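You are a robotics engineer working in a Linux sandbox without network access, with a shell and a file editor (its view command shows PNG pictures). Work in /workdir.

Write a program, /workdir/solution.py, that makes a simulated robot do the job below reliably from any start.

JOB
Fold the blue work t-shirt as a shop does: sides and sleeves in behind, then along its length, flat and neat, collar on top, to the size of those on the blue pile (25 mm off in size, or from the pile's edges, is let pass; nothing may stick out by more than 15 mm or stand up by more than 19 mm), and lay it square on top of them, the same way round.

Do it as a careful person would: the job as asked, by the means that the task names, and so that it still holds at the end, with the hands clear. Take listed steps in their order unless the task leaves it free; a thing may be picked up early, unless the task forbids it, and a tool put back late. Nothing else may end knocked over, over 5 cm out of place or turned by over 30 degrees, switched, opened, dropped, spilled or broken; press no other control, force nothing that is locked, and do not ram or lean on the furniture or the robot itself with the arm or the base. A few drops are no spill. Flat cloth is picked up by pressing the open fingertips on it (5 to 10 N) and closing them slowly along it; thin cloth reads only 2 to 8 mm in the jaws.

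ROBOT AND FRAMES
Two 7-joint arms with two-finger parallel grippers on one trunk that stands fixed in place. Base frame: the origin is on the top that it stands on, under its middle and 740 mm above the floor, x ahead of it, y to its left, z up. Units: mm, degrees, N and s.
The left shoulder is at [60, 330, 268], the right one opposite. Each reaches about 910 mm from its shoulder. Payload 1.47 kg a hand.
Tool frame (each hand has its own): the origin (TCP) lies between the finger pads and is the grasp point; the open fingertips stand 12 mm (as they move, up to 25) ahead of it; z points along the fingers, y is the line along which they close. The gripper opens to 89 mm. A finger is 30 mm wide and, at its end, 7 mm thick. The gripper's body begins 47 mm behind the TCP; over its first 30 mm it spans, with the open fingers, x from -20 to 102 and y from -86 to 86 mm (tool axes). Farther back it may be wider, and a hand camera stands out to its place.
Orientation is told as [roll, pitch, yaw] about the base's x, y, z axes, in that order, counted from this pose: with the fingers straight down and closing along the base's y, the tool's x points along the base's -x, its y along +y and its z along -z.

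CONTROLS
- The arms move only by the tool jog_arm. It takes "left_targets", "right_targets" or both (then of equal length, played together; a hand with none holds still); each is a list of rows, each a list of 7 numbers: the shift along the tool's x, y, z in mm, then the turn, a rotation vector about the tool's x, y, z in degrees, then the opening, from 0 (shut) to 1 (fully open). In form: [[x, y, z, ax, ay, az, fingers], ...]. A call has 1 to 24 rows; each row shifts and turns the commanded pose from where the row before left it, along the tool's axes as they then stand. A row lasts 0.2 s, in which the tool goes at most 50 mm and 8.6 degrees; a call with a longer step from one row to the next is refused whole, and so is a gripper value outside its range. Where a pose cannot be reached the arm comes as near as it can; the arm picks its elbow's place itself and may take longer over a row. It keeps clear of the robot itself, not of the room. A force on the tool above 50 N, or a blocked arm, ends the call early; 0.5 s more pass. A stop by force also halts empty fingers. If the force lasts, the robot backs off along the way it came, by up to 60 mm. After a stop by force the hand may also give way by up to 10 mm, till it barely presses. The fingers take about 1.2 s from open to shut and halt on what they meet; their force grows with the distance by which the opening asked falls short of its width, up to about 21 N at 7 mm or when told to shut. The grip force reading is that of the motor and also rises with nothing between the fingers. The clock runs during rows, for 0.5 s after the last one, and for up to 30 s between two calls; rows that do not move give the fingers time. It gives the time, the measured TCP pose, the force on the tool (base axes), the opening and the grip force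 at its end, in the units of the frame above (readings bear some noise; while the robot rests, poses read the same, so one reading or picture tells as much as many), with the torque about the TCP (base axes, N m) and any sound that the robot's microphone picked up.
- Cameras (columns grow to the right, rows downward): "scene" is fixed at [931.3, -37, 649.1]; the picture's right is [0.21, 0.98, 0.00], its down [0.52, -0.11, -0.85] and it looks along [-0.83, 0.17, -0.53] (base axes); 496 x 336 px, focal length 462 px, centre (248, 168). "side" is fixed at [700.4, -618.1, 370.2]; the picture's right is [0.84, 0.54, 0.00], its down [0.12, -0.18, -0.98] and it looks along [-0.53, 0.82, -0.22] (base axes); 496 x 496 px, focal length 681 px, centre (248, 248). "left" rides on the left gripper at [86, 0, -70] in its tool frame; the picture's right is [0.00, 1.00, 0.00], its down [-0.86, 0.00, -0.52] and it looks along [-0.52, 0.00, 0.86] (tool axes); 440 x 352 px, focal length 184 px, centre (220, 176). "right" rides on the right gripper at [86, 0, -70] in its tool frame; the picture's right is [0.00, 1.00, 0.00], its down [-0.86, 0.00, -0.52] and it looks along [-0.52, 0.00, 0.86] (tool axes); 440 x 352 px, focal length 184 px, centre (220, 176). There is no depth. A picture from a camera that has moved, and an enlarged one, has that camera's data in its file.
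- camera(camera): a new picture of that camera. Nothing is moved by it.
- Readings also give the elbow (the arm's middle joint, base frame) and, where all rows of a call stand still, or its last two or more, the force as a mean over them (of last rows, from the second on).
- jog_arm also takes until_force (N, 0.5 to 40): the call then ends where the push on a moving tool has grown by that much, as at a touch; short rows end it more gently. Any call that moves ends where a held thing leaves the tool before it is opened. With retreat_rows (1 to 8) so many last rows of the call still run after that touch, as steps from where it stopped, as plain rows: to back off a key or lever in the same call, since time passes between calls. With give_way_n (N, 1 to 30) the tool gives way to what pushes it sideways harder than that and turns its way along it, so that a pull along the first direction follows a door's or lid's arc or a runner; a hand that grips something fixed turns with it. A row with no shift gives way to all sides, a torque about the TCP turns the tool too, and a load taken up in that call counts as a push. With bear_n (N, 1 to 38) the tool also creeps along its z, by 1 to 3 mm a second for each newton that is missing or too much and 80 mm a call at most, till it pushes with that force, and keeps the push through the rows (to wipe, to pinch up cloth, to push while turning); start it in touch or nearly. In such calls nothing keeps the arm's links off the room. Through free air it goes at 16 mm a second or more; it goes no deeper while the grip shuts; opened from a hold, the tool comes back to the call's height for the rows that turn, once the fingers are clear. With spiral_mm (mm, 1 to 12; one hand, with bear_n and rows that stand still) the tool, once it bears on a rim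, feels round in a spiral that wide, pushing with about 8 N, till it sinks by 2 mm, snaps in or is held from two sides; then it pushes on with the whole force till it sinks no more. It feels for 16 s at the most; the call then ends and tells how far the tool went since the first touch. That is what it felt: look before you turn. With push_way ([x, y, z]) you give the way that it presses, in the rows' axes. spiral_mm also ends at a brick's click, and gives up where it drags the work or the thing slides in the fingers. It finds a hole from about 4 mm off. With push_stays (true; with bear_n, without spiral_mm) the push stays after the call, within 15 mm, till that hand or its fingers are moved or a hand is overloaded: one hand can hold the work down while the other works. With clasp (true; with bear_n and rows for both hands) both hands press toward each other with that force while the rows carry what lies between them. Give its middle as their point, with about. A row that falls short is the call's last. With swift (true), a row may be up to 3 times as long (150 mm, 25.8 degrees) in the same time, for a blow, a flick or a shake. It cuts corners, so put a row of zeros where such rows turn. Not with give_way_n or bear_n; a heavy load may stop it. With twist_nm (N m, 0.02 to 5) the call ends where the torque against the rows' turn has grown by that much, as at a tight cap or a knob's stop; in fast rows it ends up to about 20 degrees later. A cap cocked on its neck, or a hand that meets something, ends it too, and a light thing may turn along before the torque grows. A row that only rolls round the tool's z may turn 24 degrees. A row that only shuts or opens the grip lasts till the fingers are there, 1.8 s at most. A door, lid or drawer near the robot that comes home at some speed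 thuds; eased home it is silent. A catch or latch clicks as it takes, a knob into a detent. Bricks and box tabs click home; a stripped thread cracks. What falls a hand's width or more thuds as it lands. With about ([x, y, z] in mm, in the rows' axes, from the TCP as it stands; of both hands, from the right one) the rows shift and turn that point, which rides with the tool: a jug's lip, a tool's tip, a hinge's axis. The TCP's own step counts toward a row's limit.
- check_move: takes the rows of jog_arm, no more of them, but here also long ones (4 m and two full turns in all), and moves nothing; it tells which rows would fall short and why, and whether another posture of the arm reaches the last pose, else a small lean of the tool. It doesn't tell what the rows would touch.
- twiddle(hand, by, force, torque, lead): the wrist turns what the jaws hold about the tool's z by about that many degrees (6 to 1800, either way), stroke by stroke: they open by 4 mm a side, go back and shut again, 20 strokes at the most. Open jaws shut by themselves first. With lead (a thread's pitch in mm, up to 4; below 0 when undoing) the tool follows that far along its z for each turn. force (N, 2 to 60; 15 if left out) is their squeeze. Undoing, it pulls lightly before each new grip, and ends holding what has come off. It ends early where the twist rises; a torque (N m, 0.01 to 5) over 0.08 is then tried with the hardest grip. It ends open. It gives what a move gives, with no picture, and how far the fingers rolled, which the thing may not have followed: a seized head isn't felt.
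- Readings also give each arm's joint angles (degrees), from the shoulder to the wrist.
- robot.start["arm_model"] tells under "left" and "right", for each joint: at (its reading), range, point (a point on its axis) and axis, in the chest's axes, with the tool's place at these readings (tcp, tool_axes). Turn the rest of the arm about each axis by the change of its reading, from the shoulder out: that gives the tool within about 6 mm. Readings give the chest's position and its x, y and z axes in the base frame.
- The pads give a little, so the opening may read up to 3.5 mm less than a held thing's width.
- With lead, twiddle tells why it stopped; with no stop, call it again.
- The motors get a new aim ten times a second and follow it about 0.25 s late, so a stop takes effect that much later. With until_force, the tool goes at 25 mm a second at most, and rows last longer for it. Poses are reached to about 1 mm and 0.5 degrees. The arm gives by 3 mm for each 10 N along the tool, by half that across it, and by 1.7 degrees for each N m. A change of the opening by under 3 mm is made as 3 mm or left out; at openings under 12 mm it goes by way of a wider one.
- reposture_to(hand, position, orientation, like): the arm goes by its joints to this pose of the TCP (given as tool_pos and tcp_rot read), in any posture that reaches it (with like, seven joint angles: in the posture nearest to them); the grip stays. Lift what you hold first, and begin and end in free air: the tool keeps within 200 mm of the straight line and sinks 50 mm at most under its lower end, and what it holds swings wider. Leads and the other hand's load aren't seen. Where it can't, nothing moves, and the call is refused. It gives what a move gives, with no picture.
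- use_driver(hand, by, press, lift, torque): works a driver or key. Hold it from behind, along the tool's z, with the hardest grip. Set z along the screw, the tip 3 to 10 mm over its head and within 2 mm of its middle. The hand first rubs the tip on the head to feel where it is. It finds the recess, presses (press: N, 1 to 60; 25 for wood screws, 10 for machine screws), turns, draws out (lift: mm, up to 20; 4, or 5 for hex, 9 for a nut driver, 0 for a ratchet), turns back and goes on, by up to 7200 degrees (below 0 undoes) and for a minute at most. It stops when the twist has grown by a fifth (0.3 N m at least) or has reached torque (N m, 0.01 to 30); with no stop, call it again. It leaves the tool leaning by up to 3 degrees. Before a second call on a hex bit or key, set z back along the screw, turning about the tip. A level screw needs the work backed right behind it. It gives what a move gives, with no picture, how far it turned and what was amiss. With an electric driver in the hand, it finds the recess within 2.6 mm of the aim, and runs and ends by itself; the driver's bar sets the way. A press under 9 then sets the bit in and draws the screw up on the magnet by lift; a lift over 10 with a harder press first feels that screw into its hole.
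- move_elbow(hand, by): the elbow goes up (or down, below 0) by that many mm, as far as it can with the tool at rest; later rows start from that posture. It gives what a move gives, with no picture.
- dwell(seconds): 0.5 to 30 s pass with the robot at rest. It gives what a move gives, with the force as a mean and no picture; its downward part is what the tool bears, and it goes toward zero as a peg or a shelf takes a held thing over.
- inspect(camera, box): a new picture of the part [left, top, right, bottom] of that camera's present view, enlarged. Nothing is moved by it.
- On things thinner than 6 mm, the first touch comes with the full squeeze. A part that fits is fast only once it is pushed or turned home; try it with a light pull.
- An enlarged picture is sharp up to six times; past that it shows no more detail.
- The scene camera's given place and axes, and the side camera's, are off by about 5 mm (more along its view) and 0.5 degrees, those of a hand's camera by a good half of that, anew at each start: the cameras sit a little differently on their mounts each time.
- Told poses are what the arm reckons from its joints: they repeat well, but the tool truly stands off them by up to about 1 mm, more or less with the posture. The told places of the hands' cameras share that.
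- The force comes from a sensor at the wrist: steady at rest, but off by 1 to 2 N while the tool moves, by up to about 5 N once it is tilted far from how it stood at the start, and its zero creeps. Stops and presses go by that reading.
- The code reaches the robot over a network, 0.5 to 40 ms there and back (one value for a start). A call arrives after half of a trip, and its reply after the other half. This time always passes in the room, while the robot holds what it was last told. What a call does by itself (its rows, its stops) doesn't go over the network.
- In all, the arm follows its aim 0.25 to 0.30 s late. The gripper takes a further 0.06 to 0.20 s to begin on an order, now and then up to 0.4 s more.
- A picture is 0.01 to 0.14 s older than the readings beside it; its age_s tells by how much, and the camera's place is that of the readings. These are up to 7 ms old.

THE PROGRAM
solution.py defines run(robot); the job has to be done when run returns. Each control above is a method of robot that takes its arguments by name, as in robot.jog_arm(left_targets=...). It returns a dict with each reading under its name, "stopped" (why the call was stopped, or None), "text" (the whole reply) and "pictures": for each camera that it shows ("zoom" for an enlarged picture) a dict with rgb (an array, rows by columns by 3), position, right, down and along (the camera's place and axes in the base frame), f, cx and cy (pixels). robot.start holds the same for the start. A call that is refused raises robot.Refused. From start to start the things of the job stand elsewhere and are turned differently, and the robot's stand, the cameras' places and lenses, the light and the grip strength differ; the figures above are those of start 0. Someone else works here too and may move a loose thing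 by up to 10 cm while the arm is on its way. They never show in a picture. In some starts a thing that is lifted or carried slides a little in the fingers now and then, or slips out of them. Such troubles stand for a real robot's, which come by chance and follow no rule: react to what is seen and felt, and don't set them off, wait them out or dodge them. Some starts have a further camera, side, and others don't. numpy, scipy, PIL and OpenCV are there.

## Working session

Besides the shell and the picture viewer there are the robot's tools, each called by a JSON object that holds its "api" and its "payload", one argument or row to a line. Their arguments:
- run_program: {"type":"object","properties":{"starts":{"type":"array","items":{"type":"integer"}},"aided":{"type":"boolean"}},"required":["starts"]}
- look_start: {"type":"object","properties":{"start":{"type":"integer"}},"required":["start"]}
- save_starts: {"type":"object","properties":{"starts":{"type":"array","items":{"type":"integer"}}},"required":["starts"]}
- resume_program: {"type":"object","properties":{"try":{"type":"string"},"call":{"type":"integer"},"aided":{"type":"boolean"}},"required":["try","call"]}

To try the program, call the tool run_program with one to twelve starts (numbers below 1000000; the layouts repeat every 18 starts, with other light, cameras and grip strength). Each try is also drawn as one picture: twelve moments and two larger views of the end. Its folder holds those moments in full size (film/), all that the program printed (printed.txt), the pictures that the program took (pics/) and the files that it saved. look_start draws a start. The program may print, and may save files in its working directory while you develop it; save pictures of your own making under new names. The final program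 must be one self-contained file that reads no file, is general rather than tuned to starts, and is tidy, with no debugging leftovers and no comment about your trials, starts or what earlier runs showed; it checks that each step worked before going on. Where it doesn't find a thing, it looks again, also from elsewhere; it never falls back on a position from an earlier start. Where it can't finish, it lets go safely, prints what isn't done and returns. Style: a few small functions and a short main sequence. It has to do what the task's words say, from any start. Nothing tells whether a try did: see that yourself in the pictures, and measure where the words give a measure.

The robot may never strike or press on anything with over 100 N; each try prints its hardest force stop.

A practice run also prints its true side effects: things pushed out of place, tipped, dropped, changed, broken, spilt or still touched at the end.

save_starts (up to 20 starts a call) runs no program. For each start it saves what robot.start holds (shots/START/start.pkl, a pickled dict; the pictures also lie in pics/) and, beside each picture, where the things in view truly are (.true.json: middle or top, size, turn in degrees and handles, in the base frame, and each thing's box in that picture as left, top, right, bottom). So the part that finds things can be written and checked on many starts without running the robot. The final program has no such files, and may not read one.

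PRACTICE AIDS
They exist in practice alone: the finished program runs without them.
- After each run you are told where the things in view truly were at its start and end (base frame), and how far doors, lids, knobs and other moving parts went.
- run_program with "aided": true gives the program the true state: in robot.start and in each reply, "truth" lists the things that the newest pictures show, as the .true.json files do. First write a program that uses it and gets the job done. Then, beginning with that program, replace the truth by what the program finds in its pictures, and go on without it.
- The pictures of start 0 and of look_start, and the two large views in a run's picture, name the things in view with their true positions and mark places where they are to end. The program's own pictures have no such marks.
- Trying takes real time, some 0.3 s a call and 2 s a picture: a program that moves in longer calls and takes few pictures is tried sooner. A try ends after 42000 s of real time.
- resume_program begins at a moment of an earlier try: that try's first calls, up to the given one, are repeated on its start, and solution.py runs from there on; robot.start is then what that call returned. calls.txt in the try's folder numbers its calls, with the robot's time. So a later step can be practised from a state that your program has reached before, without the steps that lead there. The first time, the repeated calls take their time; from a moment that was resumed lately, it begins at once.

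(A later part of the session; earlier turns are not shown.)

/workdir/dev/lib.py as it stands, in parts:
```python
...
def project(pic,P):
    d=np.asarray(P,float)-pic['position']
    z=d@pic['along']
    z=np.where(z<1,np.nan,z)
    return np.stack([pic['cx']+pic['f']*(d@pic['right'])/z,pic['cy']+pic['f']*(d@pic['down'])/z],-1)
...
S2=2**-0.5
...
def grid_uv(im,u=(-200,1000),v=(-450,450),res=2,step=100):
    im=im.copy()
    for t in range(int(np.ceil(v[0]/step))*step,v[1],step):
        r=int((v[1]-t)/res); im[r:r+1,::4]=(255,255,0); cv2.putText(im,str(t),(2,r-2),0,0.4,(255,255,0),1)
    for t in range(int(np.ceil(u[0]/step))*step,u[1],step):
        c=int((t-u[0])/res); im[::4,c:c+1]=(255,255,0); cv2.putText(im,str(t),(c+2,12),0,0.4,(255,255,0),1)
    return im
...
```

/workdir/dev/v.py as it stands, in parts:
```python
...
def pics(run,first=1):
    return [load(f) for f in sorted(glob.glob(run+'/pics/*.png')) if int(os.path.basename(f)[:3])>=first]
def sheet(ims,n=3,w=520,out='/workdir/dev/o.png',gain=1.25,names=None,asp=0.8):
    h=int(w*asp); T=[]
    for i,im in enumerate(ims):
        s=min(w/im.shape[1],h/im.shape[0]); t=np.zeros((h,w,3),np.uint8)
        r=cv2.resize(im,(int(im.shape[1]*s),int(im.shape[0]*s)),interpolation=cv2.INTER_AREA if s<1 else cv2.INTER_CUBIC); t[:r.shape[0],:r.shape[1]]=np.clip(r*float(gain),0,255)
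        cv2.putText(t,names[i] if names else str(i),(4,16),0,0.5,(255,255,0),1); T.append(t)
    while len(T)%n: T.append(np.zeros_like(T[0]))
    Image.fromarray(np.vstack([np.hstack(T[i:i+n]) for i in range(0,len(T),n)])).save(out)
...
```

```bash
cd /workdir; for s in 0 2 3 4 5 6 7 9 10 12 13 16; do echo "== $s"; grep -e PILE -e SHIRT -e DRAPE -e TROUBLE -e REFUSED runs/017_start$s/log.txt | cut -c1-230; done
```

```text
== 0
PILE [702.8 -61.1] 0.2 266 350 short [ 12. -76.] back 60.0
PILE [703.7 -60.6] -1.7 266 350 short [ 21. -80.] back 60.0
SHIRT [ 374. -227.] 7.1 wall [246. 227. 232. 232. 236. 309. 253.] front [ -73.  -84.  -92. -107. -118. -128. -138.] ends [156. 168. 164. 161. 142.] [-406. -464. -463.]
PILE [703.7 -60.7] -1.6 266 350 short [ 21. -79.] back 60.0
REFUSED reposture_to it found no way there; nothing moved
SHIRT [ 362. -123.] 15.6 wall [145. 138. 133. 135. 142. 144. 151.] front [-118. -143. -171. -192. -219. -241. -263.] ends [159. 175. 166. 174. 157.] [-498. -495. -495.]
TROUBLE fold_front_side the side was not caught
PILE [705.8 -60.8] -1.4 266 350 short [ 21. -77.] back 60.0
SHIRT [ 361. -124.] 15.3 wall [135. 133. 131. 134. 140. 143. 150.] front [ -98. -137. -170. -192. -217. -239. -260.] ends [158. 178. 167. 174. 159.] [-483. -496. -500.]
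TROUBLE fold_front_side the cloth slipped out of the fingers
== 2
PILE [ 785.4 -114.4] 2.0 270 352 short [51.  5.] back 15.0
PILE [ 787.  -113.9] 0.0 270 352 short [61.  1.] back 15.0
SHIRT [ 416. -224.] 8.1 wall [247. 240. 246. 243. 240. 309. 266.] front [ -69.  -82.  -96. -107. -120. -131. -143.] ends [158. 168. 164. 163. 143.] [-379. -469. -470.]
PILE [ 787.  -113.9] 0.0 270 352 short [61.  1.] back 15.0
SHIRT [ 402. -118.] 19.1 wall [159. 165. 166. 157. 154. 150. 148.] front [ -98. -129. -163. -191. -222. -250. -264.] ends [163. 179. 174. 182. 168.] [-484. -478. -470.]
PILE [ 785.  -113.9] 0.0 270 352 short [59. -1.] back 15.0
SHIRT [ 401. -116.] 24.1 wall [148. 168. 170. 167. 154. 143. 131.] front [ -56.  -60.  -70.  -73.  -90. -108. -129.] ends [171. 163. 201. 191. 123.] [-141. -480. -454.]
TROUBLE lay_on_pile not all layers were caught
PILE [ 787.  -113.9] 0.0 270 352 short [61.  1.] back 15.0
TROUBLE find_shirt the cloth does not have the outline that it should
== 3
PILE [ 797.4 -100.1] 1.6 273 357 short [67. 14.] back 15.0
PILE [797.5 -99.5] 0.0 273 357 short [74. 10.] back 15.0
SHIRT [ 421. -230.] 6.7 wall [245. 247. 247. 246. 299. 308. 266.] front [ -74.  -84.  -96.  -89. -116. -126. -135.] ends [162. 181. 165. 170. 149.] [-408. -486. -489.]
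PILE [797.5 -99.5] 0.0 273 357 short [74. 10.] back 15.0
SHIRT [ 422. -104.] 16.4 wall [152. 156. 156. 156. 160. 150. 150.] front [-132. -159. -188. -211. -238. -261. -271.] ends [172. 198. 175. 190. 165.] [-490. -494. -494.]
PILE [ 797.5 -100.5] 0.0 273 357 short [73. 10.] back 15.0
SHIRT [ 424.50206852 -105.59736764] 20.18244705837012 the cloth does not have the outline that it should
PILE [ 750.4 -108.8] 3.7 273 357 short [ 14. -27.] back 15.0
SHIRT [ 424.17651871 -105.13505699] 19.989219591314868 the cloth does not have the outline that it should
DRAPE span 156 tilt 2 short [ -3. -27.]
REFUSED reposture_to it found no way there; nothing moved
== 4
PILE [714.4 -92.8] 2.4 271 356 short [ -5. -63.] back 45.0
PILE [714.6 -91.9] 0.0 271 356 short [ -2. -77.] back 51.0
SHIRT [ 390. -233.] 7.3 wall [247. 241. 245. 244. 299. 319. 257.] front [ -66.  -78.  -91. -101. -112. -123. -133.] ends [162. 172. 162. 166. 143.] [-352. -482. -485.]
PILE [714.6 -91.9] 0.0 271 356 short [ -2. -77.] back 51.0
SHIRT [ 378. -105.] 16.8 wall [151. 143. 143. 143. 138. 132. 139.] front [-128. -155. -185. -193. -237. -261. -280.] ends [162. 174. 169. 182. 152.] [-493. -491. -498.]
PILE [724.6 -87.9] 0.0 271 356 short [  9. -67.] back 41.0
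SHIRT [ 373. -104.] 19.3 wall [139. 142. 141. 143. 143. 129. 128.] front [ -96.  -96.  -98. -101. -108. -113. -121.] ends [166. 179. 176. 183. 131.] [-498. -495. -491.]
DRAPE span 158 tilt 1 short [ -0. -67.]
REFUSED reposture_to it found no way there; nothing moved
== 5
PILE [781.9 -33.4] -9.3 270 353 short [133. -20.] back 18.0
PILE [782.4 -33.3] -10.8 270 353 short [142. -22.] back 24.0
SHIRT [ 406. -238.] 7.1 wall [251. 245. 249. 247. 249. 328. 250.] front [ -62.  -74.  -86.  -96. -107. -117. -127.] ends [154. 169. 156. 157. 137.] [-320. -468. -470.]
PILE [782.2 -33.4] -10.7 270 353 short [141. -22.] back 24.0
SHIRT [ 390. -107.] 17.1 wall [144. 133. 133. 134. 121. 138. 138.] front [-123. -151. -182. -174. -234. -259. -274.] ends [157. 178. 163. 173. 145.] [-490. -486. -488.]
PILE [782.3 -33.2] -10.8 270 353 short [142. -22.] back 24.0
SHIRT [ 384. -108.] 21.9 wall [163. 154. 157. 154. 143. 136. 126.] front [ -87.  -95.  -99. -101. -111. -122. -130.] ends [162. 174. 187. 194.  93.] [-468. -468. -453.]
PILE [737.1 -45.6] 0.0 270 353 short [ 47. -44.] back 28.0
SHIRT [ 384. -108.] 23.1 wall [171. 160. 162. 157. 144. 136. 125.] front [ -79.  -89.  -95.  -99. -111. -123. -133.] ends [159. 170. 188. 194.  89.] [-443. -470. -451.]
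TROUBLE lay_on_pile not all layers were caught
PILE [739.1 -45.6] 0.0 270 353 short [ 49. -42.] back 26.0
TROUBLE find_shirt the cloth does not have the outline that it should
== 6
PILE [791.7 -83.9] 18.0 269 351 short [14. 56.] back 15.0
PILE [792.8 -83.5] 16.7 269 351 short [19. 53.] back 15.0
SHIRT [ 419. -221.] 8.1 wall [248. 243. 245. 244. 241. 308. 269.] front [ -72.  -84.  -99. -106. -123. -135. -146.] ends [158. 172. 161. 164. 145.] [-400. -475. -477.]
PILE [792.1 -83.2] 16.7 269 351 short [19. 52.] back 15.0
SHIRT [ 407. -102.] 14.9 wall [130. 128. 129. 130. 135. 134. 135.] front [-144. -168. -195. -214. -240. -261. -275.] ends [158. 186. 164. 170. 141.] [-492. -492. -492.]
PILE [792.1 -83.7] 16.6 269 351 short [19. 52.] back 15.0
SHIRT [ 408. -106.] 19.9 wall [135. 135. 135. 135. 136. 129. 127.] front [ -87.  -92.  -96. -100. -108. -116. -123.] ends [156. 170. 171. 181. 104.] [-489. -492. -492.]
PILE [736.9 -81.3] 8.5 269 351 short [ -3. -24.] back 15.0
SHIRT [ 408. -106.] 20.0 wall [136. 136. 135. 135. 136. 129. 126.] front [ -87.  -92.  -97. -100. -108. -115. -123.] ends [153. 167. 171. 180. 109.] [-489. -490. -490.]
DRAPE span 152 tilt 0 short [ -3. -24.]
== 7
PILE [ 786.7 -109.4] -6.6 270 352 short [ 90. -15.] back 15.0
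PILE [ 787.6 -108.9] -8.3 270 352 short [ 99. -18.] back 15.0
SHIRT [ 421. -219.] 7.5 wall [238. 235. 240. 235. 239. 310. 273.] front [ -79.  -90. -103. -112. -126. -137. -147.] ends [158. 175. 164. 168. 150.] [-449. -473. -475.]
PILE [ 787.8 -108.6] -8.1 270 352 short [ 99. -18.] back 15.0
REFUSED reposture_to it found no way there; nothing moved
SHIRT [ 410. -104.] 15.2 wall [126. 136. 134. 138. 142. 146. 147.] front [-140. -165. -192. -214. -238. -260. -277.] ends [168. 192. 173. 185. 162.] [-484. -483. -487.]
PILE [ 787.5 -108.9] -8.1 270 352 short [ 98. -18.] back 15.0
SHIRT [ 409. -101.] 29.1 wall [169. 185. 191. 179. 159. 145. 122.] front [ -28.  -43.  -56.  -72.  -87. -107. -123.] ends [167. 166. 206. 175.  78.] [-134. -499. -472.]
TROUBLE fold_wall_side stopped in row 2 (left hand): the arm was blocked (forearm on something outside); the commanded pose is now the measured one
TROUBLE let_go stopped in row 3 (left hand): the arm was blocked (forearm on something outside); the commanded pose is now the measured one
== 9
PILE [ 800.2 -127.9] 5.3 268 349 short [49. 29.] back 15.0
PILE [ 801.  -126.9] 3.5 268 349 short [64. 32.] back 15.0
SHIRT [ 420. -224.] 6.3 wall [230. 228. 227. 226. 284. 326. 255.] front [ -82.  -92. -103. -108. -122. -131. -140.] ends [160. 184. 163. 170. 146.] [-477. -481. -482.]
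PILE [ 801.4 -127.3] 3.3 268 349 short [65. 32.] back 15.0
REFUSED reposture_to it found no way there; nothing moved
SHIRT [411. -95.] 15.3 wall [121. 128. 128. 129. 131. 138. 137.] front [-149. -173. -200. -222. -247. -269. -282.] ends [162. 189. 167. 180. 142.] [-494. -493. -501.]
PILE [ 801.1 -127.3] 3.5 268 349 short [64. 32.] back 15.0
SHIRT [ 413. -105.] 21.8 wall [145. 160. 160. 148. 134. 134. 121.] front [ -76.  -79.  -82.  -92.  -94. -108. -118.] ends [158. 169. 178. 191.  73.] [-420. -487. -469.]
PILE [ 748.8 -135.5] 5.2 268 349 short [  8. -14.] back 15.0
SHIRT [ 413. -105.] 20.2 wall [133. 150. 152. 143. 131. 134. 123.] front [ -87.  -88.  -89.  -97.  -96. -107. -115.] ends [154. 167. 177. 190.  80.] [-497. -483. -466.]
TROUBLE lay_on_pile not all layers were caught
PILE [ 749.2 -134.3] 5.5 268 349 short [  7. -13.] back 15.0
TROUBLE find_shirt the cloth does not have the outline that it should
== 10
PILE [ 777.7 -104.8] -8.9 269 351 short [ 96. -28.] back 15.0
PILE [ 778.7 -105.4] -10.6 269 351 short [105. -31.] back 15.0
SHIRT [ 409. -228.] 7.6 wall [242. 238. 239. 238. 270. 332. 270.] front [ -69.  -81.  -95. -105. -117. -128. -138.] ends [162. 186. 165. 173. 149.] [-378. -483. -485.]
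PILE [ 778.1 -105.2] -10.7 269 351 short [105. -32.] back 15.0
SHIRT [414. -92.] 12.5 wall [117. 128. 126. 130. 134. 133. 134.] front [-171. -191. -213. -229. -251. -269. -282.] ends [167. 181. 168. 178. 158.] [-487. -492. -501.]
PILE [ 778.5 -105.2] -10.6 269 351 short [104. -31.] back 15.0
SHIRT [ 413. -100.] 20.0 wall [146. 137. 137. 138. 139. 129. 123.] front [ -68.  -75.  -86.  -94. -108. -117. -123.] ends [163. 182. 171. 185.  92.] [-336. -489. -483.]
PILE [ 735.7 -116.6] 0.0 269 351 short [ 15. -48.] back 29.0
SHIRT [ 413. -100.] 19.9 wall [146. 137. 136. 138. 139. 128. 122.] front [ -69.  -76.  -87.  -95. -109. -117. -127.] ends [146. 156. 167. 182.  86.] [-338. -488. -483.]
DRAPE span 152 tilt 2 short [ -2. -48.]
== 12
PILE [ 784.5 -108.3] -12.0 271 353 short [114. -30.] back 15.0
PILE [ 784.7 -107.5] -13.8 271 353 short [123. -33.] back 17.0
SHIRT [ 413. -217.] 7.5 wall [234. 229. 232. 230. 230. 308. 247.] front [ -81.  -92. -106. -105. -128. -139. -149.] ends [158. 170. 160. 159. 140.] [-463. -471. -473.]
PILE [ 784.9 -107.6] -13.6 271 353 short [122. -32.] back 16.0
SHIRT [ 405. -112.] 15.9 wall [137. 140. 139. 141. 143. 150. 152.] front [-126. -152. -181. -204. -229. -252. -266.] ends [160. 182. 166. 173. 159.] [-499. -494. -496.]
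PILE [ 784.4 -107.6] -13.9 271 353 short [123. -33.] back 17.0
SHIRT [ 406.86371067 -123.93694969] 18.71216837135315 the cloth does not have the outline that it should
PILE [ 739.3 -118.8] -2.0 271 353 short [ 24. -51.] back 30.0
SHIRT [ 406.68862295 -124.03997833] 18.75045031646129 the cloth does not have the outline that it should
DRAPE span 154 tilt 3 short [ -1. -51.]
REFUSED reposture_to it found no way there; nothing moved
== 13
PILE [792.8 -46. ] -1.8 271 353 short [102.   5.] back 15.0
PILE [794.  -45.3] -3.4 271 353 short [110.   3.] back 15.0
SHIRT [ 410. -226.] 9.2 wall [260. 249. 256. 248. 246. 314. 304.] front [ -58.  -73.  -89. -101. -117. -130. -143.] ends [160. 169. 168. 169. 152.] [-323. -470. -470.]
PILE [793.6 -45.4] -4.0 271 353 short [113.   1.] back 15.0
REFUSED reposture_to it found no way there; nothing moved
SHIRT [406. -99.] 16.3 wall [140. 152. 151. 151. 148. 144. 142.] front [-138. -164. -193. -217. -243. -266. -268.] ends [160. 173. 168. 175. 159.] [-499. -492. -489.]
PILE [793.9 -45.1] -3.8 271 353 short [112.   2.] back 15.0
SHIRT [ 405.52848245 -104.93658109] 20.797254166990868 the cloth does not have the outline that it should
PILE [751.7 -59.8] 3.7 271 353 short [ 37. -22.] back 15.0
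SHIRT [ 404.6108884  -103.80119694] 21.02222673699856 the cloth does not have the outline that it should
TROUBLE lay_on_pile not all layers were caught
PILE [751.7 -59.7] 4.0 271 353 short [ 36. -21.] back 15.0
TROUBLE find_shirt the cloth does not have the outline that it should
== 16
PILE [692.4 -67.7] 16.8 270 352 short [-64. -44.] back 60.0
PILE [694.  -67.2] 14.8 270 352 short [-56. -49.] back 55.0
SHIRT [ 376. -221.] 8.9 wall [242. 226. 242. 240. 239. 303. 276.] front [ -66.  -80.  -91. -108. -122. -135. -147.] ends [159. 171. 164. 162. 143.] [-365. -462. -460.]
PILE [693.6 -66.8] 14.9 270 352 short [-57. -49.] back 55.0
REFUSED reposture_to it found no way there; nothing moved
SHIRT [ 358. -113.] 18.5 wall [153. 146. 147. 143. 141. 137. 136.] front [-108. -138. -171. -197. -228. -255. -261.] ends [157. 169. 163. 167. 130.] [-495. -485. -475.]
PILE [693.7 -66.8] 14.8 270 352 short [-56. -49.] back 55.0
SHIRT [ 356.83540402 -125.64784701] 18.06151552601792 the cloth does not have the outline that it should
TROUBLE lay_on_pile not all layers were caught
PILE [694.8 -67. ] 14.6 270 352 short [-55. -48.] back 53.0
TROUBLE spread no sleeve and hem corner lie free
```

```bash
cd /workdir/dev; cat > st.py <<'E'
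"""st.py run k starts... : k-th survey (0 heap, 1 after A, ...) of each start"""
from v import *
def surveys(run,s):
    P=pics(f'/workdir/runs/{run:03d}_start{s}'); out=[]
    for a,b in zip(P,P[1:]):
        if 'left' in a['name'] and 'right' in b['name'] and a['position'][2]>400 and b['position'][2]>400: out.append((a,b))
    return out
def topv(pair,u=(-200,760),v=(-400,220),res=1.5,z=6):
    U,V=np.meshgrid(np.arange(u[0],u[1],res),np.arange(v[1],v[0],-res)); P=np.stack([(U-V)*S2,(U+V)*S2,np.full(U.shape,z)],-1)
    ims=[]
    for p in pair:
        uv=np.nan_to_num(project(p,P),nan=-99).astype(np.float32)-.5
        ims.append(cv2.remap(p['rgb'][:208],uv[...,0],uv[...,1],cv2.INTER_CUBIC))
    im=np.where(U[...,None]>310,ims[0],ims[1])
    return grid_uv(np.ascontiguousarray(im),u,v,res,200)
if __name__=='__main__':
    run,k=int(sys.argv[1]),int(sys.argv[2]); S=list(map(int,sys.argv[3:])) or sorted(int(r.split('start')[-1]) for r in glob.glob(f'/workdir/runs/{run:03d}_*'))
    ims=[]
    for s in S:
        sv=surveys(run,s); ims.append(topv(sv[k]) if k<len(sv) else np.zeros((10,10,3),np.uint8))
    sheet(ims,3,640,names=list(map(str,S)),asp=620/960,gain=1.25)
E
python3 st.py 17 1; cp o.png o1.png; python3 st.py 17 2; cp o.png o2.png; python3 st.py 17 3; cp o.png o3.png
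```

```text
(no output)
```

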